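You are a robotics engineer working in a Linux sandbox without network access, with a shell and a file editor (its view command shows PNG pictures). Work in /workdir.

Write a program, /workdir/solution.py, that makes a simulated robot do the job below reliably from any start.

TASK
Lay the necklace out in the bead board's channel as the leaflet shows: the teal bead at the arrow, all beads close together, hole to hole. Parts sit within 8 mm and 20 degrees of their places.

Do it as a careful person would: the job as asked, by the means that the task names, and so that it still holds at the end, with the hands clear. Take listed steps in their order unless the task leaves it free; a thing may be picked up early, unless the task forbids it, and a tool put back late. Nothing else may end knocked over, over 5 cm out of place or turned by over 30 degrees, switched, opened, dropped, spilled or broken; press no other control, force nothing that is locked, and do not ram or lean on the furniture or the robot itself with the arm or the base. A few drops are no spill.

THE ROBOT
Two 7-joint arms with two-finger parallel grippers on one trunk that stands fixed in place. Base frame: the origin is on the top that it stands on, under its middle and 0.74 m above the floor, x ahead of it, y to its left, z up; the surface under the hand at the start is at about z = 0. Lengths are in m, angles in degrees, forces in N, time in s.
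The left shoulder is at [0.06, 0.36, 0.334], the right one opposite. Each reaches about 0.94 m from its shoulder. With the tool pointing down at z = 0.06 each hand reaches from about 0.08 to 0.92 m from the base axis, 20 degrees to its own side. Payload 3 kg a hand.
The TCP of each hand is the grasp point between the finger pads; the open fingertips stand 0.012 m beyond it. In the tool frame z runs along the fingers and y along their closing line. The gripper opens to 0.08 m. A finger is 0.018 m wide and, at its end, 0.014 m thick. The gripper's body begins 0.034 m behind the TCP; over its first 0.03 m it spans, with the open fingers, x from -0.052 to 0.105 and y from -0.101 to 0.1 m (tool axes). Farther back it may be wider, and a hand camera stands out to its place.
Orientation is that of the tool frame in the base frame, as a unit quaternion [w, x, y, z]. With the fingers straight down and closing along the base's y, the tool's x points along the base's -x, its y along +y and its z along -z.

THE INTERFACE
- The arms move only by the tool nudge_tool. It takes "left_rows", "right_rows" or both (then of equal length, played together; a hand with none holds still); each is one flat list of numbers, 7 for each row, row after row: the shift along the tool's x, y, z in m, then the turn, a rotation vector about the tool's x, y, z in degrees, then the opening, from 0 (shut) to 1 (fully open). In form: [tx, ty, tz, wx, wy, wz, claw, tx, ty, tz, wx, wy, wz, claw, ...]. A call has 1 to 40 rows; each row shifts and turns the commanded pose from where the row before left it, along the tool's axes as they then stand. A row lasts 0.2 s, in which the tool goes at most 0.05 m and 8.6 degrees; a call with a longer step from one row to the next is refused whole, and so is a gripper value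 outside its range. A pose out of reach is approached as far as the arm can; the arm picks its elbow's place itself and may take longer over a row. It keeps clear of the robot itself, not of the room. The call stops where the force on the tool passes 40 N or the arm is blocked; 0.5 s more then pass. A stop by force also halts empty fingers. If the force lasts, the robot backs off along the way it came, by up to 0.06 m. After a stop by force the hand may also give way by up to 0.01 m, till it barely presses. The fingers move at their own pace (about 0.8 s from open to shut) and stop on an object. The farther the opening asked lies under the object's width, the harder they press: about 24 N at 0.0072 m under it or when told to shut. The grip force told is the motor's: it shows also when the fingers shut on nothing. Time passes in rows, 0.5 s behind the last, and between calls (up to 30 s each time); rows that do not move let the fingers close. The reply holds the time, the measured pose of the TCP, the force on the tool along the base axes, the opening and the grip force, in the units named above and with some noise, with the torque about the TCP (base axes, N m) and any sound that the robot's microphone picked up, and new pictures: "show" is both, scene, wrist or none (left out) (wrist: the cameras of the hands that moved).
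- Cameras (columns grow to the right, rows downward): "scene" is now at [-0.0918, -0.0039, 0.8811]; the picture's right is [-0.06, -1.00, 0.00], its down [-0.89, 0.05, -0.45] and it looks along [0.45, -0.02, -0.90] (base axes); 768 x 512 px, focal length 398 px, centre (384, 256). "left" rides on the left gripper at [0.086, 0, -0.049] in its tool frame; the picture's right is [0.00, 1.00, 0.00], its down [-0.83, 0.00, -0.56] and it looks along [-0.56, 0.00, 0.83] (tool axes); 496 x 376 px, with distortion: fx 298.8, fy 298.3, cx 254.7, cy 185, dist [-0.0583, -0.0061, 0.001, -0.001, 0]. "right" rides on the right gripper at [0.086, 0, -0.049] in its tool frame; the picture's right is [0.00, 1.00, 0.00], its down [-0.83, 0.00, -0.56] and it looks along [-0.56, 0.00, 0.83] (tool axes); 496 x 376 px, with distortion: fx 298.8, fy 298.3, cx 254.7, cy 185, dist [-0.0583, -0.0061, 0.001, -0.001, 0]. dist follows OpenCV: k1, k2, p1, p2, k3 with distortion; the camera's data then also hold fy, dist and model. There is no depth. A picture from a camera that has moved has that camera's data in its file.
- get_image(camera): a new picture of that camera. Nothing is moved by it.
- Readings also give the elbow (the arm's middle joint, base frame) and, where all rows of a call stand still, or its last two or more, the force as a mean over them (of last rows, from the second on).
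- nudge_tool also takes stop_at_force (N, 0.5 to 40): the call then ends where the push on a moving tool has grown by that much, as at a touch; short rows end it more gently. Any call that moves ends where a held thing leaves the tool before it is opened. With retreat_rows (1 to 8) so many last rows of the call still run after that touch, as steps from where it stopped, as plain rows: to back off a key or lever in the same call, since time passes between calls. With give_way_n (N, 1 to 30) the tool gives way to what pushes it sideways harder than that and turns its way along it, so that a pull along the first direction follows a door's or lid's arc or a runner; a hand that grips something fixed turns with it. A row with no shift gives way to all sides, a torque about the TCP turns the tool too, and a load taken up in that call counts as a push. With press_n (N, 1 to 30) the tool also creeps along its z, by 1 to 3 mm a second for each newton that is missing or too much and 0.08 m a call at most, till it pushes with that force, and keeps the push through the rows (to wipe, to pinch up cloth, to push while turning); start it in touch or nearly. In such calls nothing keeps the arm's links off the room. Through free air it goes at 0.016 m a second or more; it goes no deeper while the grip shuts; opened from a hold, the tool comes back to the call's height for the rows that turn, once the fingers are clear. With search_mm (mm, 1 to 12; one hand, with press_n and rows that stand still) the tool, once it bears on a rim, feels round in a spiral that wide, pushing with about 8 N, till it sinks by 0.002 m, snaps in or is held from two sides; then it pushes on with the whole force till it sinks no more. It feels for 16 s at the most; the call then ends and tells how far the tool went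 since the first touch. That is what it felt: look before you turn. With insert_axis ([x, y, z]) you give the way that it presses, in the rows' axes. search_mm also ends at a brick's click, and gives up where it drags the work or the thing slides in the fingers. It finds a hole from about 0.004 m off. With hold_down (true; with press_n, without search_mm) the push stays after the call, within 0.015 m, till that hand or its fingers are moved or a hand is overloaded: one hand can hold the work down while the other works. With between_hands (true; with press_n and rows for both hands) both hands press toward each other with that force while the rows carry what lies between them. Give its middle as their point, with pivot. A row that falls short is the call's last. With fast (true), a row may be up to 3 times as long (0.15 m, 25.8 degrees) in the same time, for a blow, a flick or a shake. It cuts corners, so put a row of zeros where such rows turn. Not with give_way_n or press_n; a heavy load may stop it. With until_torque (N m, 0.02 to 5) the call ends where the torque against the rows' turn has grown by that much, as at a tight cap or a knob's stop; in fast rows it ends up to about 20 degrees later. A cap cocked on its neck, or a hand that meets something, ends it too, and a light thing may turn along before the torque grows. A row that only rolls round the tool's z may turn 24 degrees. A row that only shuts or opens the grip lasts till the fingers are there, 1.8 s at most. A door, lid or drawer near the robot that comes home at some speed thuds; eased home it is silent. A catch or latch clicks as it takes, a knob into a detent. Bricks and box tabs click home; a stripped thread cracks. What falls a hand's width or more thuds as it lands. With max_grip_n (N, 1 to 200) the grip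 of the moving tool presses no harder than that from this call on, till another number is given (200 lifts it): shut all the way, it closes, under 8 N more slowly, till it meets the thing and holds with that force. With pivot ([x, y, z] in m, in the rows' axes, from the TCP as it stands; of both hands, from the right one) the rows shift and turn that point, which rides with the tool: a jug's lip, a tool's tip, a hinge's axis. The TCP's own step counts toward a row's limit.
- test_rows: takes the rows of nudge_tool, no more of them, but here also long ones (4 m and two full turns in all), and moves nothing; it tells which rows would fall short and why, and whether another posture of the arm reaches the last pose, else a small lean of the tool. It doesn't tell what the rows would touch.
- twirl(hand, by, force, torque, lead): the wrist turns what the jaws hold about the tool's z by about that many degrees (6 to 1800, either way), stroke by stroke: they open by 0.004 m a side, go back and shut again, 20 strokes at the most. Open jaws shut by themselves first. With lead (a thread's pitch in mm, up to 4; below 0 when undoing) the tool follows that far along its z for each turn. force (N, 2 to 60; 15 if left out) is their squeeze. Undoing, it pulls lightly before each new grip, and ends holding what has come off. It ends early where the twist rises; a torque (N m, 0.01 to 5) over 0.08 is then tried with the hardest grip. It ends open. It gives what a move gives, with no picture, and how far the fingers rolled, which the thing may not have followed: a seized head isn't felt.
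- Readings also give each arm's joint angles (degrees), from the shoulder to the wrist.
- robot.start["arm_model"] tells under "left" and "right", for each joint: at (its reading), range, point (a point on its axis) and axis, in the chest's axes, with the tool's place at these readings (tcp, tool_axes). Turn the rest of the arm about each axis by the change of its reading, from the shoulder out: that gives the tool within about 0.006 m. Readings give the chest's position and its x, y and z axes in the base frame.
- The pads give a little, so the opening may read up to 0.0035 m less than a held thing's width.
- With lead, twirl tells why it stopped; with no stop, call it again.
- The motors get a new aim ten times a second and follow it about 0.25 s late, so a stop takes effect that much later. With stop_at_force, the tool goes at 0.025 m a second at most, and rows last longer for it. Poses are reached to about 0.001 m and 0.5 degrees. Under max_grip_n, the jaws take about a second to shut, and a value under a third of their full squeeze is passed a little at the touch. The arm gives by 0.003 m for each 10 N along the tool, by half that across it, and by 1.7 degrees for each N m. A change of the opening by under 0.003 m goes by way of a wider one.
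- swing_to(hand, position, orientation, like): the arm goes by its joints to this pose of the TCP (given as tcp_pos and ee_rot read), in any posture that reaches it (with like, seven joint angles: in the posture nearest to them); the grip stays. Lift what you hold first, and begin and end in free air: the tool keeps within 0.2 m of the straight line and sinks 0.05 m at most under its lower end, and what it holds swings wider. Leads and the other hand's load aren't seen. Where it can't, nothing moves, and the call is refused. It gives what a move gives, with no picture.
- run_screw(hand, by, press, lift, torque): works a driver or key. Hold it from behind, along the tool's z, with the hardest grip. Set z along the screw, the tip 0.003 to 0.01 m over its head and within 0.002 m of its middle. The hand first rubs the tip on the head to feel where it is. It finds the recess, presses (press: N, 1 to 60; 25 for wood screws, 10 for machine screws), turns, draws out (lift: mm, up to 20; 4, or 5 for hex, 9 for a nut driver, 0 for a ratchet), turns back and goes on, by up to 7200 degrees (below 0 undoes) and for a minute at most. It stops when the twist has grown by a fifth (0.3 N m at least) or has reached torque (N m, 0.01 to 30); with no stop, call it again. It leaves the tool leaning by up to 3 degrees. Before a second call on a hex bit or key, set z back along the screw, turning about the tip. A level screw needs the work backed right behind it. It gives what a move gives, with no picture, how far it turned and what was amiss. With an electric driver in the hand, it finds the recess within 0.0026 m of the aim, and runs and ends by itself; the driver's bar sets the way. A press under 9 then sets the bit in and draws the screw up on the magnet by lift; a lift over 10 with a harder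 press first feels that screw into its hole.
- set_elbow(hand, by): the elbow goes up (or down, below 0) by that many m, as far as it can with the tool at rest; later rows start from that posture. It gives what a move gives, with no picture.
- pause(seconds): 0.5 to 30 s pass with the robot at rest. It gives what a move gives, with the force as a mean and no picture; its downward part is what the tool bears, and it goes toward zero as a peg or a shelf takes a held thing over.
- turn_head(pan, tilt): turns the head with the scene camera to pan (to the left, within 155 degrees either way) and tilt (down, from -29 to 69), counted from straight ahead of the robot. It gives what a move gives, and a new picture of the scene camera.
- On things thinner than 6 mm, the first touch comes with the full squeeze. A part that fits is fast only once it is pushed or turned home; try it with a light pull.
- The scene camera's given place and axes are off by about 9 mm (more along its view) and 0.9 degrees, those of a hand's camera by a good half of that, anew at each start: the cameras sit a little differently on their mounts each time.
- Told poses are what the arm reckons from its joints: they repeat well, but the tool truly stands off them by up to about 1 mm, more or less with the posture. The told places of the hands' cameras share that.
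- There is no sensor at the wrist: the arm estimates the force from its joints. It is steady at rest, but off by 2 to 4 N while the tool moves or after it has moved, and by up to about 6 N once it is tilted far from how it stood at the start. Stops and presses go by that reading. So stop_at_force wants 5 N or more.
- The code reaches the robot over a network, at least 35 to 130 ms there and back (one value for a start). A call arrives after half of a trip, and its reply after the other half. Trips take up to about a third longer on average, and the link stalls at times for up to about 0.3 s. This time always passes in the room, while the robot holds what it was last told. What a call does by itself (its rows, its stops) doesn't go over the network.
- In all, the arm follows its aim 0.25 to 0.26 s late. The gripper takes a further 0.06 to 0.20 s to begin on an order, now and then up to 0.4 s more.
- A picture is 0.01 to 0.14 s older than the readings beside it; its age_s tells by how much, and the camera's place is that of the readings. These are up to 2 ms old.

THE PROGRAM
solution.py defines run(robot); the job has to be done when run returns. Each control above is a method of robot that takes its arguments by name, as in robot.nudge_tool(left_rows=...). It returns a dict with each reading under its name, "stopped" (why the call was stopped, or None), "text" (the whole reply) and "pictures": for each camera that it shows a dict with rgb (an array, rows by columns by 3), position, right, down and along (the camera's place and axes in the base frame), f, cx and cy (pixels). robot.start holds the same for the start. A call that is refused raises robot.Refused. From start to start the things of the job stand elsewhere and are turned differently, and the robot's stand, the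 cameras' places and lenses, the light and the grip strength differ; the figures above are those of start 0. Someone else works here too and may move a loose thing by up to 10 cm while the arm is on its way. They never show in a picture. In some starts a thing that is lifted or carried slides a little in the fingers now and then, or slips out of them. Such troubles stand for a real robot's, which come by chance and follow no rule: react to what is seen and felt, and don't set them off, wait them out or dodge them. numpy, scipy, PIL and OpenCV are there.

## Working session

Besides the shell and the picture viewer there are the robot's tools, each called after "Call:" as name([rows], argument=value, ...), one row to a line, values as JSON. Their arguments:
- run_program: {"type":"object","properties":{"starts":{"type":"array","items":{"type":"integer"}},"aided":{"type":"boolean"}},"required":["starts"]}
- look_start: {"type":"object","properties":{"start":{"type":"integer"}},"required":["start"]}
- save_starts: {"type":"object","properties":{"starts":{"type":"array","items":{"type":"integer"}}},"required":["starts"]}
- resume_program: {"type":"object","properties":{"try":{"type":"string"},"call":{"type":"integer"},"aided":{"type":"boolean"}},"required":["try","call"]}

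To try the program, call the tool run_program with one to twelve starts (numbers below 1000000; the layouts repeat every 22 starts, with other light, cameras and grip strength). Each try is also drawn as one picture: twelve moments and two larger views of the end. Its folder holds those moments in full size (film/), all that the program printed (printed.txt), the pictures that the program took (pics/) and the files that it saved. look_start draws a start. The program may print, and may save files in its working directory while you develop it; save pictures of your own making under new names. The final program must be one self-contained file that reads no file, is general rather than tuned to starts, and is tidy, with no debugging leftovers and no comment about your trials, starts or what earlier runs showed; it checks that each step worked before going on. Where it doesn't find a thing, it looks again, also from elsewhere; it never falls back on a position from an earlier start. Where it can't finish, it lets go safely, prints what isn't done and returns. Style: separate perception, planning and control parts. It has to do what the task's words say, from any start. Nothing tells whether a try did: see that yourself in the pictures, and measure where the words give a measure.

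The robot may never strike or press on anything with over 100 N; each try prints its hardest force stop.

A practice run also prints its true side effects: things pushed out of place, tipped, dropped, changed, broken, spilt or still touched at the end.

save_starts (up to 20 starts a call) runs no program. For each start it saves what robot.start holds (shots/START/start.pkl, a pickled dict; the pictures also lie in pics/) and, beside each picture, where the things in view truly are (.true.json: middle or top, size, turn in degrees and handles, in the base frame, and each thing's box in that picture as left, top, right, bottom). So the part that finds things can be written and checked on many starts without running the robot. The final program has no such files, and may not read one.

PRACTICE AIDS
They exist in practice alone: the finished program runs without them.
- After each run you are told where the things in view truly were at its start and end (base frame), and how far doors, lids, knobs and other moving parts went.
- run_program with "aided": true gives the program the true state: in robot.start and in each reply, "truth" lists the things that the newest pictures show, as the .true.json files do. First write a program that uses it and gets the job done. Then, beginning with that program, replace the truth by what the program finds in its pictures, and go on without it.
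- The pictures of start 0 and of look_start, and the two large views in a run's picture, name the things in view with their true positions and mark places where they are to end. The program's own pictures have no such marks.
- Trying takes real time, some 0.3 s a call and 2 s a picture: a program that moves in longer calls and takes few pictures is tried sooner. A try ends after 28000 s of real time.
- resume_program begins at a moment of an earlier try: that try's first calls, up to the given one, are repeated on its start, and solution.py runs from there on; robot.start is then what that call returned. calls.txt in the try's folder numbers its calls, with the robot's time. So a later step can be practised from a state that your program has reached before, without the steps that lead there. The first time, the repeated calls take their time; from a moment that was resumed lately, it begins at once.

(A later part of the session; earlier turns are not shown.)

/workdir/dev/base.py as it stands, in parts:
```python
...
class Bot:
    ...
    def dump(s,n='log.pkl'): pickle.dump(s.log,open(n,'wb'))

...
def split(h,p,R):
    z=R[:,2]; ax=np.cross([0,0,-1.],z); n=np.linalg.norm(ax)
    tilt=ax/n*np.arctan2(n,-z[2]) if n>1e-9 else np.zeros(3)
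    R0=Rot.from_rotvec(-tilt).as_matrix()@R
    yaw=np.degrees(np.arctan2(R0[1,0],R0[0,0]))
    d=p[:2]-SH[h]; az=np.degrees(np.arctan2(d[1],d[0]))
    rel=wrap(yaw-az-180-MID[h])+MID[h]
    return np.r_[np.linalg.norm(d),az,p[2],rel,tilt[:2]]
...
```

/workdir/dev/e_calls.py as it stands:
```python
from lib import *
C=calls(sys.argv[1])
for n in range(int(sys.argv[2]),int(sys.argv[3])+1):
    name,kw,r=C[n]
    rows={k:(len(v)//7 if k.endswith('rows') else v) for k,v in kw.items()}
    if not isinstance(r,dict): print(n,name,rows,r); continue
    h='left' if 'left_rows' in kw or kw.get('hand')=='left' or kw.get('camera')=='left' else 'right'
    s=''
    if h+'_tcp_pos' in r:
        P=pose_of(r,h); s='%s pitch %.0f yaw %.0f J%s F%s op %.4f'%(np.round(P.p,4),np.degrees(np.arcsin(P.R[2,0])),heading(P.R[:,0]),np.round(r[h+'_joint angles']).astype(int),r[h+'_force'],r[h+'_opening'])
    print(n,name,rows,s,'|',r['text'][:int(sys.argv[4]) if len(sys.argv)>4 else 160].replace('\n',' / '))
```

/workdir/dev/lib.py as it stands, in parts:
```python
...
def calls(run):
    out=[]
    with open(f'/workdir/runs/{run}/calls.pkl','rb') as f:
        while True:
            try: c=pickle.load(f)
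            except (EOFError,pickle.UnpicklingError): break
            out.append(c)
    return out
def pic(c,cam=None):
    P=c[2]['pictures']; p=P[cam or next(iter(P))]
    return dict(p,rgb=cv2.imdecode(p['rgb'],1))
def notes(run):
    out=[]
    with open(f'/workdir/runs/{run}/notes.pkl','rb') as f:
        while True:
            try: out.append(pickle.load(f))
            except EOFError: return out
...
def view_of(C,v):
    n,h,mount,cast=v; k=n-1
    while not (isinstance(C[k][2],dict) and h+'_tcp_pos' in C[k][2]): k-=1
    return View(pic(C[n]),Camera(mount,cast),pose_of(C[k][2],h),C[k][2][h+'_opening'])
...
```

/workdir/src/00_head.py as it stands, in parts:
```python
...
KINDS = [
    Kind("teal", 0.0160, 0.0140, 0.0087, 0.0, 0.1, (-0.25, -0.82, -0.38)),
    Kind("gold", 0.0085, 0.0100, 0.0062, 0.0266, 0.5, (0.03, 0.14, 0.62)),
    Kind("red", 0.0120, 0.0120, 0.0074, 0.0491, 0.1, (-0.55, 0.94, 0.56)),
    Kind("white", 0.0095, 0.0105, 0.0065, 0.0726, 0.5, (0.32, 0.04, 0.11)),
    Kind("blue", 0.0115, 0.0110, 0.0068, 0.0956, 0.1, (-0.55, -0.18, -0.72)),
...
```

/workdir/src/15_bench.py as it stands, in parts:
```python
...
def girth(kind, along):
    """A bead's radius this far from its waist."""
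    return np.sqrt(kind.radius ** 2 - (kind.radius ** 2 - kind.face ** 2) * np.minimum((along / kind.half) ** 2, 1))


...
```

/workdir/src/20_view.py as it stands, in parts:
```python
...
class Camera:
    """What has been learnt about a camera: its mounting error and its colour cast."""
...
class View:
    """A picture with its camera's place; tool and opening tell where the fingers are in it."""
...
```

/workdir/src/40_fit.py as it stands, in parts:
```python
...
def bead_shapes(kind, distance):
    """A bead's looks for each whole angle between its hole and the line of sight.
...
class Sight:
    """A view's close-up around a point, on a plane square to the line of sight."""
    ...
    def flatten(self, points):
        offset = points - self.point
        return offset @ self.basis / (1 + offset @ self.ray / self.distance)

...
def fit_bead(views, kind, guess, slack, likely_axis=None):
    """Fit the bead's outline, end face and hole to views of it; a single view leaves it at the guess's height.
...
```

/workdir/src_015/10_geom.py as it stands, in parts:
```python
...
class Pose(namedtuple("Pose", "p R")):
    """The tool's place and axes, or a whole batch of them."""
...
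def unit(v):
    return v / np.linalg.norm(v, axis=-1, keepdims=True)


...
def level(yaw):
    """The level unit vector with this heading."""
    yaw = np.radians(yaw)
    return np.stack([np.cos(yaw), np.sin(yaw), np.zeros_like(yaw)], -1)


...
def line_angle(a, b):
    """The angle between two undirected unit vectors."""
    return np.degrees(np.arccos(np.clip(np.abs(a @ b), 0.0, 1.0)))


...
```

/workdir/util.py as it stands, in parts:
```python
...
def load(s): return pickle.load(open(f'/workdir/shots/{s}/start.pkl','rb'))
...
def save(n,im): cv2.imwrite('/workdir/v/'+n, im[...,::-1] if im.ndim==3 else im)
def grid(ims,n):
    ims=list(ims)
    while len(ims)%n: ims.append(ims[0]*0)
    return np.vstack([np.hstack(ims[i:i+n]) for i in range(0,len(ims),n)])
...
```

View /workdir/v/pv.png

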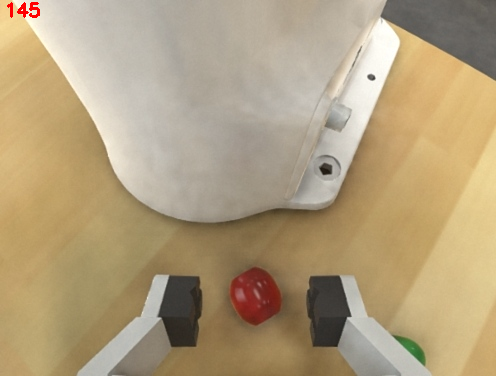

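```bash
cd /workdir/dev && cat > e_show.py <<'E'
# usage: e_show.py run:call ...  close-ups of the notes at these calls, with the fit drawn
from lib import *
def outline(kind,c,a):
    u=unit(np.cross(a,[0.3,0.5,0.8])); v=np.cross(a,u); t=np.linspace(0,2*np.pi,24)
    return [c+a*x+girth(kind,x)*(np.cos(t)[:,None]*u+np.sin(t)[:,None]*v) for x in (-kind.half,0,kind.half)]
KD={k.name:k for k in KINDS}
ims=[]; cache={}
for a in sys.argv[1:]:
    run,n=a.split(':'); n=int(n)
    if run not in cache: cache[run]=calls(run),notes(run)
    C,N=cache[run]
    for t in [t for t in N if t['call']==n][-1:]:
        for v in t['views']:
            V=view_of(C,v); S=Sight(V,t['fit'][0],0.03); im=np.clip(S.rgb*1.3,0,255).astype(np.uint8).copy()
            for ring in outline(KD[t['kind']],t['fit'][0],t['fit'][1]):
                z=S.flatten(ring)/S.STEP+S.half*(1+1j)
                for q in z: cv2.circle(im,(int(q.real),int(q.imag)),1,(255,255,0),-1)
            cv2.putText(im,'%s %d/%d'%(run[-2:],v[0],n),(4,16),0,0.5,(255,0,0),1); ims.append(im)
save('pv.png',grid(ims,min(6,len(ims))))
E
python e_show.py 016_start47:475 016_start60:546 016_start60:582 016_start57:131 016_start45:662 016_start45:731 016_start53:109; grep -B6 "UNSEEN" ../runs/016_start47/log.txt ../runs/016_start60/log.txt | cut -c1-190
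```

```text
../runs/016_start47/log.txt-[462 718]   hover black l n1 sc 0.83 m 0.28 d(0.0 0.1 0.0) da 1 el 0 | err(0.2 0.3 -0.7) yaw 1
../runs/016_start47/log.txt-[464 722]   shut -0.1 [-0.1302 -0.0983 -0.3587]
../runs/016_start47/log.txt-[468 726]   board [-0.4104 -1.3534  0.    ] 0.07
../runs/016_start47/log.txt-[468 726]   held truth [ 0.2 -0.3 -0.9] yaw 1
../runs/016_start47/log.txt-[468 726]   slid? lead 0.00 sc 0.63 shift -0.5 0.0 angle 3
../runs/016_start47/log.txt-[472 733]   check black l n1 sc 0.44 m 0.01 d(-0.4 0.4 0.2) da 83 el 82 | err(-0.4 0.8 0.0) yaw 20 | along 0.5 across 0.0 angle 83
../runs/016_start47/log.txt:[475 737]   UNSEEN inspect black l n2 sc 0.21 m 0.01 d(-0.1 0.8 -0.9) da 23 el 22 | err(-0.2 1.3 -1.1) yaw -12
--
../runs/016_start60/log.txt-[530 752]   slid? lead 0.00 sc 0.63 shift 0.0 0.0 angle 2
../runs/016_start60/log.txt-[534 759]   check pink r n1 sc 0.93 m 0.29 d(0.6 -0.9 -0.7) da 3 el 3 | err(0.9 0.0 0.5) yaw 0 | along -1.4 across 0.2 angle 3
../runs/016_start60/log.txt-[534 759] REVIEW
../runs/016_start60/log.txt-[537 762]   check pink r n1 sc 0.69 m 0.16 d(-0.6 -1.7 0.0) da 7 el 3 | err(0.2 -1.7 0.5) yaw -4 | along -0.7 across 1.2 angle 6
../runs/016_start60/log.txt-[540 764]   check black r n1 sc 0.54 m 0.00 d(1.5 -3.0 0.0) da 27 el 5 | err(2.5 -1.3 0.0) yaw -29 | along -0.9 across 1.7 angle 30
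../runs/016_start60/log.txt-[543 768]   inspect black r n2 sc 0.36 m 0.03 d(0.5 -0.7 -1.1) da 17 el 19
../runs/016_start60/log.txt:[546 776]   UNSEEN inspect black r n3 sc 0.28 m 0.07 d(-0.8 -0.6 -0.8) da 17 el 2 | err(0.7 0.4 -1.8) yaw 3
../runs/016_start60/log.txt-[546 776] TROUBLE Trouble("a black bead isn't where it was")
../runs/016_start60/log.txt-[573 803] survey 19 18 [ 0.2817 -0.006   0.02  ] -91.49933755552725 Frame(origin=array([0.524, 0.068, 0.   ]), yaw=-1.5) 2
../runs/016_start60/log.txt-[576 810]   inspect black l n1 sc 0.46 m 0.05 d(-1.4 -0.0 0.0) el 27
../runs/016_start60/log.txt-[579 814]   inspect black l n2 sc 0.33 m 0.01 d(-0.5 0.1 -0.2) da 42 el 13
../runs/016_start60/log.txt:[582 817]   UNSEEN inspect black l n3 sc 0.24 m 0.02 d(0.8 0.8 0.8) da 3 el 15
```

View /workdir/v/pv.png

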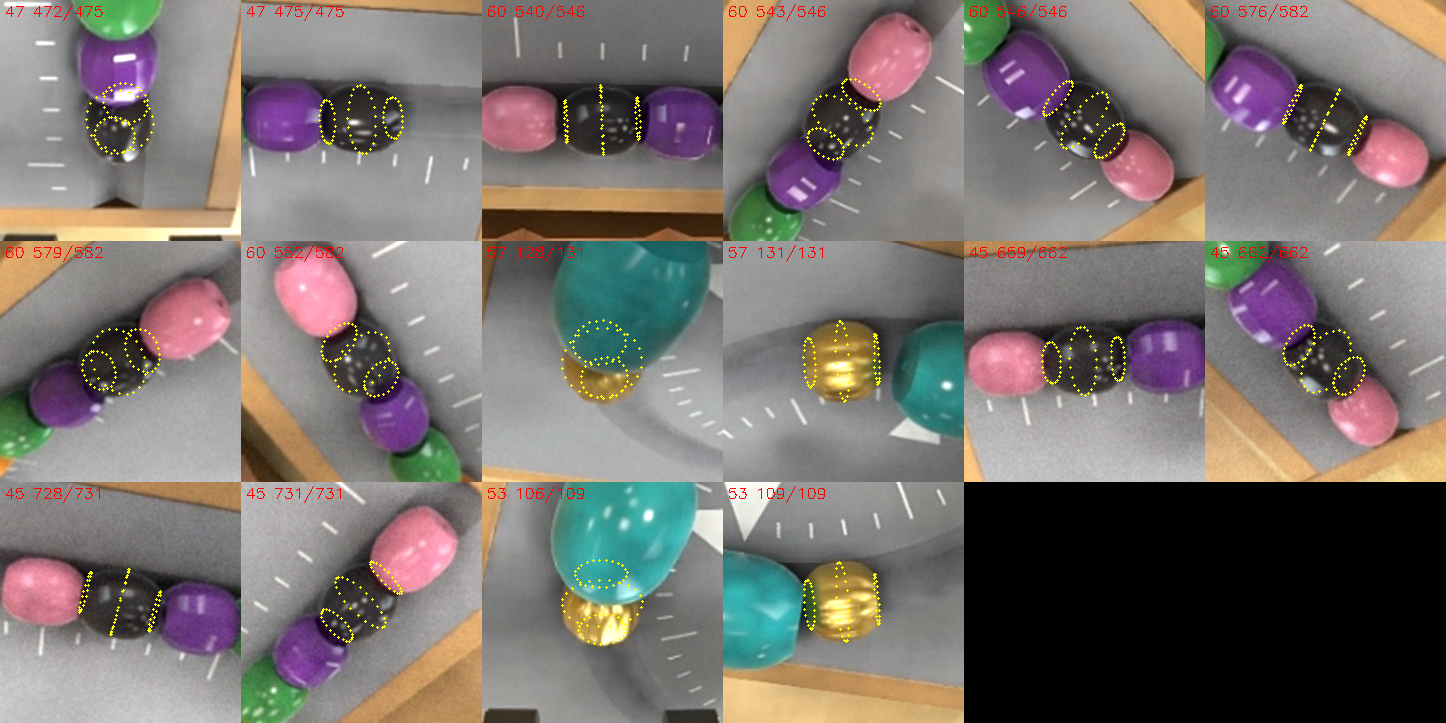

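```bash
cd /workdir && for r in runs/016*; do awk '/REVIEW/{f=1} f' $r/log.txt | grep "check" ; done | awk '{k=$4; a[k]=a[k]" "$NF} END{for(k in a) print k, a[k]}'; echo; for r in runs/016*; do awk '/REVIEW/{exit} 1' $r/log.txt | grep "check" | sed 's/UNSEEN //' ; done | awk '{k=$4; a[k]=a[k]" "$NF} END{for(k in a) print k, a[k]}'; grep -h "held truth" runs/016*/log.txt | awk '{print $NF}' | sort -n | uniq -c | tr '\n' ';'
```

```text
orange  5 7 5 1 7 9 7 3 9 1 4 6
gold  3 9 3 4 5 18 4 10 5 23 2 5
purple  2 3 11 2 4 10 2 5 6 6 5 1
red  4 6 2 6 3 4 1 2 5 1 11 5
white  2 2 2 1 2 4 5 1 4 6 2 1
pink  5 4 4 3 5 5 5 2 3 7 6 2 5
black  17 22 19 27 6 2 29 26 19 45 30 24 20
teal  5 6 2 1 1 1
blue  3 6 3 3 2 8 6 16 11 5 5 1
green  6 4 9 2 3 9 5 1 1 6 2 2

orange  4 1 2 2 3 3 1 4 1 5
gold  14 2 3 3 2 83 51 4 73 3 4 10
purple  0 3 5 1 4 2 2 4 2 10
red  3 1 3 6 1 1 60 7 2 3
white  2 4 8 1 2 3 3 1 2 2
pink  2 4 1 5 1 2 6 3 2 3
black  2 4 8 83 2 1 1 1 13 4
green  2 1 2 5 1 3 2 1 0 3
blue  5 1 15 3 1 3 2 12 2 6 2
teal  4 1 1 1 3 1
      1 -6;      2 -3;      3 -2;     15 -1;     42 0;     34 1;      6 2;      4 3;      1 13;
```

```bash
cd /workdir && grep -n "MOVE\|TROUBLE\|refused\|STOP" runs/016_start57/log.txt | cut -c1-250 | tail -62
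```

```text
6:[76 104] MOVE the teal bead  r g-15 r-16 k20 a0 d6 [0.2423 0.3185 0.029 ]
15:[96 133] MOVE the gold bead on the right VIA MAT r g0 r0 k50 a0 d8 [0.3103 0.26   0.0137]
22:[115 159] MOVE the gold bead on the right  r g0 r-14 k0 a2 d3 [0.2948 0.3616 0.0276]
30:[131 181] TROUBLE Trouble("a gold bead isn't where it was")
36:[176 240] MOVE the gold bead on the left  r g0 r-3 k0 a-2 d6 [0.2682 0.07   0.0361]
45:[196 268] MOVE the red bead on the right VIA MAT r g0 r0 k88 a0 d6 [0.246  0.3903 0.0274]
52:[218 305] MOVE the red bead on the right  r g0 r1 k0 a0 d8 [0.263  0.0705 0.0361]
62:[243 344] MOVE the red bead on the left VIA MAT l g-10 r10 k90 a0 d8 [ 0.0767 -0.2042  0.0156]
69:[264 377] MOVE the red bead on the left  r g0 r1 k0 a0 d8 [0.2646 0.0708 0.0362]
78:[286 414] MOVE the white bead on the right  l g-5 r14 k0 a0 d4 [ 0.3205 -0.2278  0.0278]
87:[308 448] MOVE the white bead on the left  r g10 r-10 k0 a0 d4 [ 0.3703 -0.1267  0.0279]
96:[330 482] MOVE the blue bead on the right  r g-10 r-9 k0 a0 d4 [0.2976 0.4139 0.0277]
105:[352 514] MOVE the blue bead on the left  l g0 r-1 k10 a-2 d6 [ 0.4202 -0.2667  0.0166]
115:[375 551] MOVE the blue bead on the left  l g5 r-1 k0 a0 d6 [ 0.2983 -0.0085  0.0345]
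124:[399 603]   refused l g25 r26 k10 a-5 d3 False False time: 603.3
132:[399 603]   refused l g30 r31 k0 a-5 d3 False False time: 603.3
140:[399 603]   refused l g-25 r-26 k10 a5 d3 False False time: 603.3
148:[399 603]   refused l g-30 r-31 k0 a5 d3 False False time: 603.3
156:[399 603]   refused l g30 r31 k10 a-5 d3 False False time: 603.3
164:[400 603] MOVE the orange bead on the right VIA MAT l g25 r10 k89 a-5 d3 [0.3008 0.4712 0.0291]
171:[421 638] MOVE the orange bead on the right  r g10 r10 k0 a-2 d4 [0.4577 0.1963 0.0172]
180:[441 668] MOVE the orange bead on the left  r g0 r0 k0 a0 d6 [0.2645 0.0691 0.0358]
189:[463 702] MOVE the green bead on the right VIA MAT l g-10 r5 k80 a0 d6 [0.512  0.42   0.0148]
196:[487 749] MOVE the green bead on the right  r g0 r0 k0 a0 d6 [0.2635 0.0705 0.0356]
205:[509 787] MOVE the green bead on the left  l g0 r0 k0 a0 d6 [ 0.1973 -0.1608  0.0149]
214:[533 830] MOVE the purple bead on the right VIA MAT l g35 r10 k88 a-5 d1 [0.2528 0.4609 0.0293]
221:[557 877] MOVE the purple bead on the right  r g0 r1 k0 a0 d4 [0.2653 0.0699 0.0368]
231:[579 910] MOVE the purple bead on the right  r g0 r0 k0 a0 d4 [0.2446 0.0697 0.0361]
240:[601 944] MOVE the purple bead on the left  l g0 r0 k0 a0 d3 [ 0.3204 -0.269   0.0271]
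249:[627 986] MOVE the black bead on the right  r g0 r-2 k0 a-2 d3 [ 0.32   -0.1033  0.0264]
252:[636 995] TROUBLE Trouble('the right arm finds no way to the board')
256:[683 1059] MOVE the black bead on the right  r g0 r-4 k10 a-2 d3 [ 0.3202 -0.1036  0.0267]
259:[692 1069] TROUBLE Trouble('the right arm finds no way to the board')
263:[739 1133] MOVE the black bead on the right VIA MAT r g0 r0 k0 a0 d3 [ 0.3208 -0.1012  0.0263]
269:[762 1172] MOVE the black bead on the right  r g20 r19 k0 a-2 d3 [0.2437 0.0708 0.0381]
277:[784 1210] MOVE the black bead on the left  l g5 r-2 k0 a-2 d3 [ 0.2731 -0.0899  0.0275]
286:[807 1251] MOVE the pink bead on the right  r g0 r0 k10 a-5 d4 [0.3973 0.329  0.015 ]
292:[820 1274] STOPPED stopped in row 11 (right hand): the force on the tool changed by as much as was asked; the commanded pose now lies on the row's line, as far along as the tool got
295:[829 1284] MOVE the pink bead on the right  r g0 r-1 k0 a-2 d4 [0.2467 0.0681 0.0353]
303:[851 1320] MOVE the pink bead on the left  l g0 r1 k0 a0 d3 [ 0.3707 -0.1853  0.0258]
```

```bash
cd /workdir/dev && cat > mk_rev.py <<'E'
from lib import *
out=[]
for run in sorted(os.listdir('/workdir/runs')):
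    if not run.startswith(('016','017','018')): continue
    C,N=calls(run),notes(run)
    rev=[int(l[1:].split()[0]) for l in open(f'/workdir/runs/{run}/log.txt') if 'REVIEW' in l]
    for t in N:
        out.append(dict(t,run=run,review=bool(rev) and t['call']>rev[0],V=[(cv2.imencode('.jpg',V.rgb,[1,98])[1],V.camera,V.tool,V.opening,{k:v for k,v in pic(C[v[0]]).items() if k!='rgb'}) for v in t['views'] for V in [view_of(C,v)]]))
class X: pass
for t in out: t['V']=[(a,(c.mount,c.cast),tuple(T),o,p) for a,c,T,o,p in t['V']]
pickle.dump(out,open('rev.pkl','wb')); print(len(out))
E
python mk_rev.py; cat > e_rev.py <<'E'
from lib import *
KD={k.name:k for k in KINDS}
D=pickle.load(open('rev.pkl','rb'))
def views(t): return [View(dict(p,rgb=cv2.imdecode(a,1)),Camera(*c),Pose(*T),o) for a,c,T,o,p in t['V']]
def test(name):
    bead_shapes.cache_clear()
    a=[];b=[];c=[]
    for t in D:
        if t['kind']!=name: continue
        k=KD[name]
        if t['what']=='check':
            f=fit_bead(views(t),k,t['slot'][1],0.006,t['slot'][2]); (a if t['review'] else b).append('%.0f'%line_angle(f.axis,t['slot'][2]))
        elif t['what']=='inspect' and len(t['V'])==2 and t['truth'] and not t['review']:
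            f=fit_bead(views(t),k,t['centre'],0.009); c.append('%.0f/%.2f'%(line_angle(f.axis,level(t['truth']['yaw'])),f.margin))
    print('  review',*a,'| check',*b,'| loose',*c,flush=True)
if __name__=='__main__':
  for RIM_WEIGHT,HOLE_WEIGHT,FACE_WEIGHT in [(.7,.2,.2),(.7,0,.2),(0,.2,.2),(0,0,.2),(0,0,0),(.3,0,.2)]:
    print(RIM_WEIGHT,HOLE_WEIGHT,FACE_WEIGHT); test('black')
E
python e_rev.py
```

```text
626
0.7 0.2 0.2
  review 27 23 20 28 31 3 21 25 20 43 32 24 17 | check 13 4 10 82 2 1 5 1 14 13 | loose 2/0.17 1/0.15 1/0.21 1/0.07 24/0.03 1/0.22 1/0.31 4/0.09 8/0.16 5/0.07 12/0.04
0.7 0 0.2
  review 27 23 20 28 31 3 21 25 20 43 32 24 17 | check 13 4 10 82 2 1 5 1 14 13 | loose 2/0.17 1/0.15 1/0.21 1/0.07 24/0.03 1/0.22 1/0.31 4/0.09 8/0.16 5/0.07 12/0.04
0 0.2 0.2
  review 27 23 20 28 31 3 21 25 20 43 32 24 17 | check 13 4 10 82 2 1 5 1 14 13 | loose 2/0.17 1/0.15 1/0.21 1/0.07 24/0.03 1/0.22 1/0.31 4/0.09 8/0.16 5/0.07 12/0.04
0 0 0.2
  review 27 23 20 28 31 3 21 25 20 43 32 24 17 | check 13 4 10 82 2 1 5 1 14 13 | loose 2/0.17 1/0.15 1/0.21 1/0.07 24/0.03 1/0.22 1/0.31 4/0.09 8/0.16 5/0.07 12/0.04
0 0 0
  review 27 23 20 28 31 3 21 25 20 43 32 24 17 | check 13 4 10 82 2 1 5 1 14 13 | loose 2/0.17 1/0.15 1/0.21 1/0.07 24/0.03 1/0.22 1/0.31 4/0.09 8/0.16 5/0.07 12/0.04
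0.3 0 0.2
  review 27 23 20 28 31 3 21 25 20 43 32 24 17 | check 13 4 10 82 2 1 5 1 14 13 | loose 2/0.17 1/0.15 1/0.21 1/0.07 24/0.03 1/0.22 1/0.31 4/0.09 8/0.16 5/0.07 12/0.04
```

```bash
cd /workdir/dev && sed -i 's/    print(RIM_WEIGHT,HOLE_WEIGHT,FACE_WEIGHT); test/    import lib; lib.RIM_WEIGHT,lib.HOLE_WEIGHT,lib.FACE_WEIGHT=RIM_WEIGHT,HOLE_WEIGHT,FACE_WEIGHT; print(RIM_WEIGHT,HOLE_WEIGHT,FACE_WEIGHT); test/' e_rev.py && python e_rev.py; cat > e_edge.py <<'E'
from e_rev import *
ims=[]
for t in [t for t in D if t['kind']=='black' and t['review'] and t['what']=='check'][:6]:
    V=views(t)[0]; S=Sight(V,t['slot'][1],0.02); k=KD['black']
    im=np.clip((S.rgb/255)**.6*255,0,255).astype(np.uint8); e=np.abs(S.edges); e=np.dstack([np.clip(e*400,0,255).astype(np.uint8)]*3)
    f=fit_bead([V],k,t['slot'][1],0.006,t['slot'][2])
    pts,_,_=bead_shapes(k,0.12); facing=-f.axis@S.ray; ang=int(round(np.degrees(np.arccos(abs(facing))))); tw=np.exp(1j*np.angle(f.axis@S.basis*np.sign(facing)))
    im=cv2.resize(im,None,fx=1.5,fy=1.5); e=cv2.resize(e,None,fx=1.5,fy=1.5); im2=im.copy()
    for q in ((pts[ang][:48]*tw+S.flatten(f.centre))/S.STEP+S.half*(1+1j))*1.5: cv2.circle(im2,(int(q.real),int(q.imag)),1,(255,255,0),-1)
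    ims.append(np.vstack([im,e,im2]))
save('pv.png',grid(ims,6))
E
python e_edge.py
```

```text
0.7 0.2 0.2
  review 27 23 20 28 31 3 21 25 20 43 32 24 17 | check 13 4 10 82 2 1 5 1 14 13 | loose 2/0.17 1/0.15 1/0.21 1/0.07 24/0.03 1/0.22 1/0.31 4/0.09 8/0.16 5/0.07 12/0.04
0.7 0 0.2
  review 8 7 17 8 4 3 6 11 15 4 16 18 11 | check 1 1 1 6 3 1 25 0 5 3 | loose 1/0.06 0/0.10 2/0.10 12/0.02 7/0.03 1/0.10 0/0.13 0/0.02 6/0.13 5/0.10 8/0.05
0 0.2 0.2
  review 27 21 22 29 32 6 21 25 25 41 31 25 19 | check 9 4 9 86 3 1 3 4 12 6 | loose 5/0.16 2/0.16 2/0.18 4/0.07 22/0.03 2/0.17 3/0.31 6/0.10 10/0.18 7/0.09 7/0.05
0 0 0.2
  review 5 6 4 6 5 6 6 7 11 2 14 16 11 | check 6 1 5 20 4 1 2 3 12 5 | loose 1/0.04 1/0.10 2/0.07 8/0.01 10/0.02 2/0.05 3/0.12 16/0.01 8/0.12 4/0.07 10/0.03
0 0 0
  review 14 16 7 8 5 6 9 15 19 2 18 19 16 | check 8 11 10 16 4 2 24 6 11 10 | loose 8/0.08 2/0.08 3/0.09 5/0.00 13/0.03 3/0.07 4/0.14 3/0.03 8/0.10 5/0.05 10/0.03
0.3 0 0.2
  review 6 7 16 7 5 6 6 9 13 2 15 16 11 | check 2 0 3 6 3 1 3 1 5 3 | loose 1/0.05 0/0.10 2/0.08 11/0.01 9/0.02 2/0.07 1/0.13 1/0.00 6/0.14 5/0.09 10/0.03
```

View /workdir/v/pv.png

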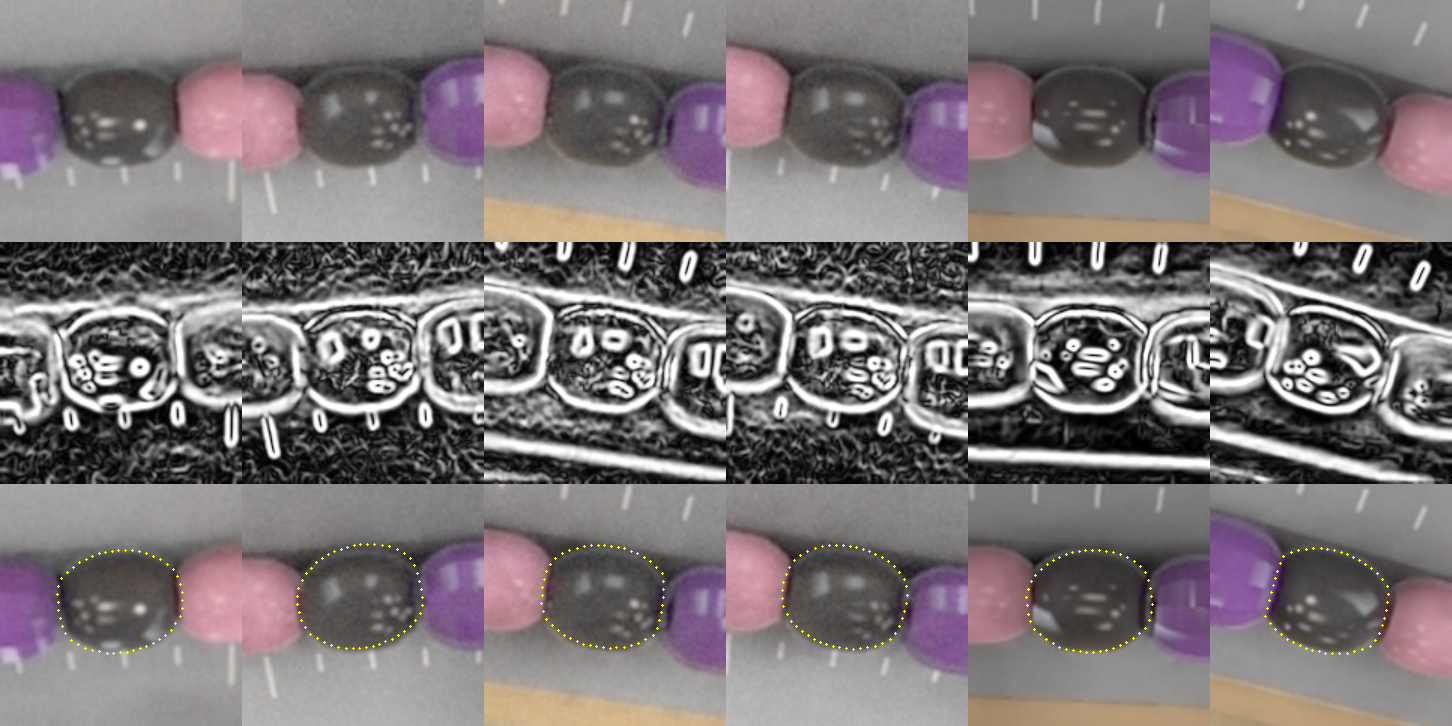

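```bash
cd /workdir/dev && cat > e_rev2.py <<'E'
from e_rev import *
import lib
def mk(n,idx,rad=0.0022):
    def _dark_dots(self, blur):
        light = cv2.GaussianBlur(np.log(self.rgb.max(2) + 12.0), (0, 0), max(blur, 2.0))
        ring = rad / self.STEP * np.exp(2j * np.pi * np.arange(n) / n)
        around = np.sort([np.roll(light, (round(z.imag), round(z.real)), (0, 1)) for z in ring], axis=0)[idx]
        return np.tanh(np.maximum(around - light, 0) / 0.15) * self.valid
    return _dark_dots
for n,idx,hw in [(10,1,.2),(20,1,.2),(20,0,.2),(10,1,0)]:
    Sight._dark_dots=mk(n,idx); lib.HOLE_WEIGHT=hw; print(n,idx,hw)
    for k in ('black','gold','blue'): test(k)
E
python e_rev2.py
```

```text
10 1 0.2
  review 27 23 20 28 31 3 21 25 20 43 32 24 17 | check 13 4 10 82 2 1 5 1 14 13 | loose 2/0.17 1/0.15 1/0.21 1/0.07 24/0.03 1/0.22 1/0.31 4/0.09 8/0.16 5/0.07 12/0.04
  review 3 10 6 4 20 16 3 12 31 23 1 5 | check 14 3 3 4 2 83 50 4 61 4 3 8 | loose 3/0.05 4/0.10 7/0.11 6/0.10 2/0.12 2/0.09 0/0.15 24/0.02 2/0.16 22/0.02 5/0.07 1/0.14 16/0.02 6/0.01 10/0.05 4/0.16 1/0.11 10/0.05
  review 19 12 8 3 1 4 14 17 16 7 6 1 | check 6 1 15 5 1 3 1 13 3 6 3 | loose 3/0.27 1/0.14 87/0.32 30/0.21 18/0.03 2/0.21 1/0.21 3/0.19 3/0.30 1/0.24 1/0.09 8/0.17 6/0.13 3/0.23 2/0.15 1/0.34 0/0.17
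20 1 0.2
  review 8 20 19 27 4 3 27 11 15 4 27 25 11 | check 13 4 10 82 2 1 6 1 14 13 | loose 2/0.14 1/0.16 1/0.21 2/0.09 23/0.01 1/0.21 1/0.31 6/0.08 8/0.17 6/0.09 13/0.06
  review 3 10 6 4 5 14 3 5 6 12 1 5 | check 14 2 3 3 2 83 79 4 62 4 3 8 | loose 3/0.05 4/0.11 6/0.11 6/0.10 1/0.12 2/0.10 0/0.14 18/0.01 2/0.15 16/0.02 2/0.07 1/0.16 16/0.02 6/0.01 10/0.05 4/0.15 1/0.11 9/0.05
  review 3 2 8 3 1 4 14 16 15 5 5 1 | check 6 1 16 5 1 4 1 13 4 6 3 | loose 3/0.26 1/0.14 86/0.32 29/0.20 15/0.05 3/0.20 1/0.22 2/0.17 3/0.30 1/0.23 1/0.09 8/0.18 7/0.13 3/0.21 2/0.15 1/0.34 1/0.15
20 0 0.2
  review 8 7 19 8 4 3 7 11 15 4 24 24 11 | check 13 4 10 6 2 1 5 1 14 13 | loose 2/0.14 1/0.16 1/0.21 2/0.08 7/0.03 1/0.17 1/0.31 5/0.06 8/0.17 6/0.14 12/0.08
  review 3 10 6 4 5 12 3 5 6 12 1 5 | check 14 2 3 3 2 83 16 3 62 3 3 9 | loose 3/0.05 4/0.11 6/0.11 6/0.13 1/0.12 2/0.10 0/0.14 18/0.01 2/0.15 16/0.02 2/0.07 1/0.16 16/0.02 5/0.01 10/0.05 4/0.15 1/0.11 9/0.05
  review 3 2 8 3 1 4 11 5 8 4 5 1 | check 6 1 70 6 1 3 1 12 4 6 3 | loose 3/0.26 1/0.15 87/0.32 29/0.19 8/0.06 3/0.20 1/0.22 2/0.15 2/0.30 1/0.22 1/0.09 9/0.18 6/0.13 3/0.20 1/0.14 0/0.34 1/0.15
10 1 0
  review 8 7 17 8 4 3 6 11 15 4 16 18 11 | check 1 1 1 6 3 1 25 0 5 3 | loose 1/0.06 0/0.10 2/0.10 12/0.02 7/0.03 1/0.10 0/0.13 0/0.02 6/0.13 5/0.10 8/0.05
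  review 3 10 6 4 5 12 3 5 6 12 1 5 | check 5 6 4 4 3 41 16 4 81 3 4 13 | loose 3/0.05 6/0.11 3/0.09 2/0.07 2/0.05 2/0.10 2/0.07 18/0.01 3/0.10 16/0.02 2/0.03 1/0.09 27/0.02 5/0.01 10/0.05 3/0.04 2/0.06 1/0.07
  review 3 2 8 3 1 4 9 5 6 4 5 1 | check 2 2 70 3 1 4 2 12 2 1 2 | loose 2/0.12 1/0.09 87/0.15 28/0.09 8/0.06 1/0.12 1/0.15 1/0.09 2/0.17 1/0.10 1/0.09 9/0.12 6/0.06 3/0.12 2/0.13 1/0.15 1/0.07
```

```bash
cd /workdir/dev && python e_calls.py 016_start57 628 640 260 | cut -c1-420; grep "survey" ../runs/016_start57/log.txt | head -1; grep -h "refused" ../runs/016*/log.txt | sed 's/.*refused//' | awk '{print $7,$8}' | sort | uniq -c; for r in 45 52 47 60; do grep -h "refused\|MOVE" ../runs/016_start$r/log.txt | grep -A1 refused | cut -c1-230; done
```

```text
628 test_rows {'right_rows': 16}  | every row is in reach
629 nudge_tool {'right_rows': 16} [ 0.3195 -0.1035  0.0669] pitch 0 yaw -88 J[ 138  -38 -109  154  -75   37    3] F[-1.6, 0.6, -0.1] op 0.0287 | time: 989.4 / left_tcp_pos: [0.3991, 0.3604, 0.5494] / left_ee_rot: [0.0, -0.001, 1.0, -0.002] / left_force: [-1.0, -1.3, -0.7] / left_moment: [-0.01, -0.13, 0.02] / left_opening: 0.0226 / left_finger_force: 0.0 / left_joint angles: [36.2, -41.2, -22.2, 120.5, -14.4, 98.3, 
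630 get_image {'camera': 'right'}  | taken
631 nudge_tool {'right_rows': 12, 'stop_at_force': 14} [ 0.3195 -0.1032  0.0258] pitch 0 yaw -88 J[ 147  -43 -120  151  -84   36    9] F[0.4, 0.8, -0.4] op 0.0287 | time: 992.7 / left_tcp_pos: [0.3991, 0.3602, 0.5494] / left_ee_rot: [0.0, -0.001, 1.0, -0.002] / left_force: [-1.3, -1.7, 0.3] / left_moment: [0.04, -0.21, 0.04] / left_opening: 0.0226 / left_finger_force: 0.0 / left_joint angles: [36.1, -41.2, -22.2, 120
632 nudge_tool {'right_rows': 1} [ 0.3195 -0.1032  0.0258] pitch 0 yaw -88 J[ 147  -43 -120  151  -84   36    9] F[0.5, 0.7, -0.7] op 0.0157 | time: 993.9 / left_tcp_pos: [0.3991, 0.3602, 0.5494] / left_ee_rot: [0.0, -0.001, 1.0, -0.002] / left_force: [-0.6, -1.9, 0.4] / left_mean force: [-0.86, -1.6, 0.28] / left_moment: [0.06, -0.15, 0.06] / left_opening: 0.0226 / left_finger_force: 0.1 / left_joint angles: [36.1,
633 nudge_tool {'right_rows': 5} [ 0.319  -0.1031  0.0658] pitch 0 yaw -88 J[ 139  -37 -109  154  -75   37    3] F[-0.5, -0.6, 0.0] op 0.0157 | time: 995.4 / left_tcp_pos: [0.3991, 0.3602, 0.5494] / left_ee_rot: [0.0, -0.001, 1.0, -0.002] / left_force: [-1.2, -2.0, 0.7] / left_moment: [0.08, -0.13, -0.01] / left_opening: 0.0226 / left_finger_force: 0.1 / left_joint angles: [36.1, -41.2, -22.2, 120.5, -14.4, 98.2, 1
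634 test_rows {'right_rows': 14}  | right hand would fall short: row 11, 12, 13 (row 11: joint 1, 2 at its end (1 is at the shoulder); short by 0.024 m and 7.0 degrees; another posture of the arm reaches the last pose)
635 test_rows {'right_rows': 15}  | right hand would fall short: row 12, 13, 14 (row 12: joint 1, 2 at its end (1 is at the shoulder); short by 0.019 m and 5.0 degrees; another posture of the arm reaches the last pose)
636 test_rows {'right_rows': 15}  | right hand would fall short: row 11, 12, 13 (row 11: joint 1, 2 at its end (1 is at the shoulder); short by 0.024 m and 7.0 degrees; another posture of the arm reaches the last pose)
637 test_rows {'right_rows': 4}  | every row is in reach
638 nudge_tool {'right_rows': 4} [ 0.3198 -0.1036  0.0657] pitch 0 yaw -88 J[ 138  -37 -109  154  -74   37    3] F[0.6, -1.3, 1.4] op 0.0157 | time: 997.1 / left_tcp_pos: [0.3991, 0.3602, 0.5494] / left_ee_rot: [0.0, -0.001, 1.0, -0.002] / left_force: [-2.2, -0.9, 0.2] / left_moment: [0.04, -0.21, 0.05] / left_opening: 0.0226 / left_finger_force: 0.1 / left_joint angles: [36.1, -41.2, -22.2, 120.5, -14.4, 98.2, 17
639 nudge_tool {'right_rows': 11, 'stop_at_force': 14} [ 0.3199 -0.1035  0.0262] pitch 0 yaw -88 J[ 147  -42 -120  151  -84   36    9] F[0.4, -1.1, 1.0] op 0.0157 | time: 999.9 / left_tcp_pos: [0.3991, 0.3602, 0.5494] / left_ee_rot: [0.0, -0.001, 1.0, -0.002] / left_force: [-1.9, -0.6, 0.2] / left_moment: [-0.06, -0.12, 0.04] / left_opening: 0.0226 / left_finger_force: 0.1 / left_joint angles: [36.1, -41.2, -22.2, 12
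640 nudge_tool {'right_rows': 1} [ 0.3198 -0.1035  0.0262] pitch -0 yaw -88 J[ 147  -43 -120  151  -84   36    9] F[-0.4, -0.8, 1.0] op 0.0217 | time: 1000.9 / left_tcp_pos: [0.399, 0.3602, 0.5494] / left_ee_rot: [0.0, -0.001, 1.0, -0.002] / left_force: [-2.2, -1.1, 0.4] / left_mean force: [-2.12, -0.95, 0.46] / left_moment: [0.0, -0.22, 0.01] / left_opening: 0.0226 / left_finger_force: 0.0 / left_joint angles: [36.1
[63 74] survey 19 0 [0.2735 0.0691 0.02  ] 90.23543416365096 Frame(origin=array([0.516, 0.132, 0.   ]), yaw=1.0) 2
      7 False False
      9 False True
     12 True False
     21 True True
[163 223]   refused r g0 r7 k0 a0 d6 True True right hand would fall short: row 3, 4, 5, 15, 16, 17, 18, 19, 20 (row 3: the arm would meet the other arm; short by 0.001 m and 8.0 degrees; another posture of the arm reaches the las
[164 223]   refused r g5 r12 k0 a0 d6 True True right hand would fall short: row 3, 4, 5, 6, 16, 17, 18, 19, 20, 21 (row 3: the arm would meet the other arm; short by 0.0 m and 4.0 degrees; another posture of the arm reaches the l
[164 223]   refused r g0 r-7 k0 a0 d6 True False right hand would fall short: row 3, 4, 5, 6, 16, 17, 18, 19, 20, 21 (row 3: the arm would meet the other arm; short by 0.0 m and 4.0 degrees; another posture of the arm reaches the 
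[165 223]   refused r g0 r7 k0 a0 d6 True True right hand would fall short: row 3, 4, 5 (row 3: the arm would meet the other arm; short by 0.001 m and 8.0 degrees; another posture of the arm reaches the last pose)
[166 223]   refused r g5 r12 k0 a0 d6 True True right hand would fall short: row 3, 4, 5, 6 (row 3: the arm would meet the other arm; short by 0.0 m and 4.0 degrees; another posture of the arm reaches the last pose)
[166 223]   refused r g0 r-7 k0 a0 d6 True False right hand would fall short: row 3, 4, 5, 6 (row 3: the arm would meet the other arm; short by 0.0 m and 4.0 degrees; another posture of the arm reaches the last pose)
[167 223]   refused r g0 r7 k10 a0 d6 True True right hand would fall short: row 3, 4 (row 3: the arm would meet the other arm; short by 0.001 m and 8.0 degrees; another posture of the arm reaches the last pose)
[168 223]   refused r g5 r12 k10 a0 d6 True True right hand would fall short: row 3, 4, 5 (row 3: the arm would meet the other arm; short by 0.001 m and 7.0 degrees; another posture of the arm reaches the last pose)
[169 223]   refused r g5 r12 k10 a0 d6 True True right hand would fall short: row 4, 5, 6, 7, 16, 17, 18, 19, 20, 21, 22 (row 4: the arm would meet the other arm; short by 0.001 m and 7.0 degrees; another posture of the arm reache
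[169 223]   refused r g0 r-7 k10 a0 d6 True False right hand would fall short: row 4, 5, 6, 7, 16, 17, 18, 19, 20, 21, 22 (row 4: the arm would meet the other arm; short by 0.001 m and 7.0 degrees; another posture of the arm reach
[170 223]   refused r g0 r7 k10 a0 d6 True True right hand would fall short: row 4, 5, 6, 7, 16, 17, 18, 19, 20, 21, 22 (row 4: the arm would meet the other arm; short by 0.001 m and 7.0 degrees; another posture of the arm reaches
[170 223]   refused r g-5 r-12 k10 a0 d6 False False right hand would fall short: row 4, 5, 6, 7, 16, 17, 18, 19, 20, 21, 22 (row 4: the arm would meet the other arm; short by 0.001 m and 7.0 degrees; another posture of the arm re
[170 223]   refused r g0 r-7 k10 a0 d6 True False right hand would fall short: row 4, 5, 6, 7, 16, 17, 18, 19, 20, 21, 22 (row 4: the arm would meet the other arm; short by 0.001 m and 7.0 degrees; another posture of the arm reach
[171 223]   refused r g5 r12 k10 a0 d6 True True right hand would fall short: row 4, 5, 6, 7, 22, 23 (row 4: the arm would meet the other arm; short by 0.001 m and 7.0 degrees; another posture of the arm reaches the last pose)
[172 223]   refused r g0 r7 k10 a0 d6 True True right hand would fall short: row 3, 4 (row 3: the arm would meet the other arm; short by 0.001 m and 8.0 degrees; another posture of the arm reaches the last pose)
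[173 223]   refused r g0 r7 k10 a0 d6 True True right hand would fall short: row 4, 5, 6, 7, 21, 22 (row 4: the arm would meet the other arm; short by 0.001 m and 7.0 degrees; another posture of the arm reaches the last pose)
[174 223]   refused r g0 r-7 k10 a0 d6 True True right hand would fall short: row 9, 11, 12, 13, 14, 15, 16, 17 (row 9: the arm would meet the other arm; short by 0.0 m and 8.0 degrees; another posture of the arm reaches the last 
[174 223]   refused r g-5 r-12 k0 a5 d6 True False right hand would fall short: row 9, 11, 12, 13, 14, 15, 16, 17 (row 9: the arm would meet the other arm; short by 0.0 m and 8.0 degrees; another posture of the arm reaches the las
[175 223]   refused r g5 r12 k10 a0 d6 True True right hand would fall short: row 3, 4, 5 (row 3: the arm would meet the other arm; short by 0.001 m and 7.0 degrees; another posture of the arm reaches the last pose)
[175 223]   refused r g0 r-7 k10 a0 d6 True False right hand would fall short: row 3, 4, 5 (row 3: the arm would meet the other arm; short by 0.001 m and 7.0 degrees; another posture of the arm reaches the last pose)
[175 223]   refused r g-5 r-12 k10 a2 d6 True False right hand would fall short: row 3, 4, 5 (row 3: the arm would meet the other arm; short by 0.001 m and 7.0 degrees; another posture of the arm reaches the last pose)
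[175 223]   refused r g-5 r-12 k10 a0 d6 False False right hand would fall short: row 3, 4, 5 (row 3: the arm would meet the other arm; short by 0.001 m and 7.0 degrees; another posture of the arm reaches the last pose)
[175 223]   refused r g-5 r-12 k10 a2 d6 True False right hand would fall short: row 3, 4, 5 (row 3: the arm would meet the other arm; short by 0.001 m and 7.0 degrees; another posture of the arm reaches the last pose)
[175 223]   refused r g-5 r-12 k0 a5 d3 True False right hand would fall short: row 3, 4, 5 (row 3: the arm would meet the other arm; short by 0.001 m and 7.0 degrees; another posture of the arm reaches the last pose)
[176 223] MOVE the red bead on the left VIA MAT r g-10 r0 k83 a0 d6 [0.2699 0.3896 0.0286]
[169 270]   refused l g-5 r-5 k0 a0 d8 False True taken
[169 270]   refused l g5 r5 k0 a0 d8 True False taken
[169 270]   refused l g10 r10 k0 a0 d6 True False taken
[169 270]   refused l g0 r0 k0 a-5 d6 False True taken
[169 270]   refused l g-5 r-5 k0 a0 d8 False True taken
[169 270]   refused l g0 r0 k10 a0 d6 False True taken
[169 270]   refused l g-5 r-5 k10 a0 d8 False True taken
[170 270] MOVE the red bead on the left  l g5 r5 k0 a0 d8 [ 0.1448 -0.1968  0.0155]
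--
[281 443]   refused l g15 r16 k10 a0 d4 True False time: 443.0
[282 443] MOVE the blue bead on the left  l g15 r14 k10 a2 d4 [ 0.2124 -0.0064  0.0378]
--
[368 574]   refused l g-25 r0 k80 a0 d4 True True left hand would fall short: row 4 (row 4: the arm would meet the robot's body; short by 0.004 m and 6.0 degrees; another posture of the arm reaches the last pose)
[369 574]   refused l g-25 r0 k80 a0 d4 True True left hand would fall short: row 4 (row 4: the arm would meet the robot's body; short by 0.004 m and 6.0 degrees; another posture of the arm reaches the last pose)
[370 574]   refused l g-25 r5 k90 a-2 d3 True True left hand would fall short: row 3 (row 3: the arm would meet the robot's body; short by 0.016 m and 0.0 degrees; another posture of the arm reaches the last pose)
[371 574]   refused l g-25 r5 k90 a-2 d3 True True left hand would fall short: row 3 (row 3: the arm would meet the robot's body; short by 0.016 m and 0.0 degrees; another posture of the arm reaches the last pose)
[372 574] MOVE the green bead on the right VIA MAT l g-25 r0 k70 a0 d4 [ 0.1834 -0.3115  0.0161]
```

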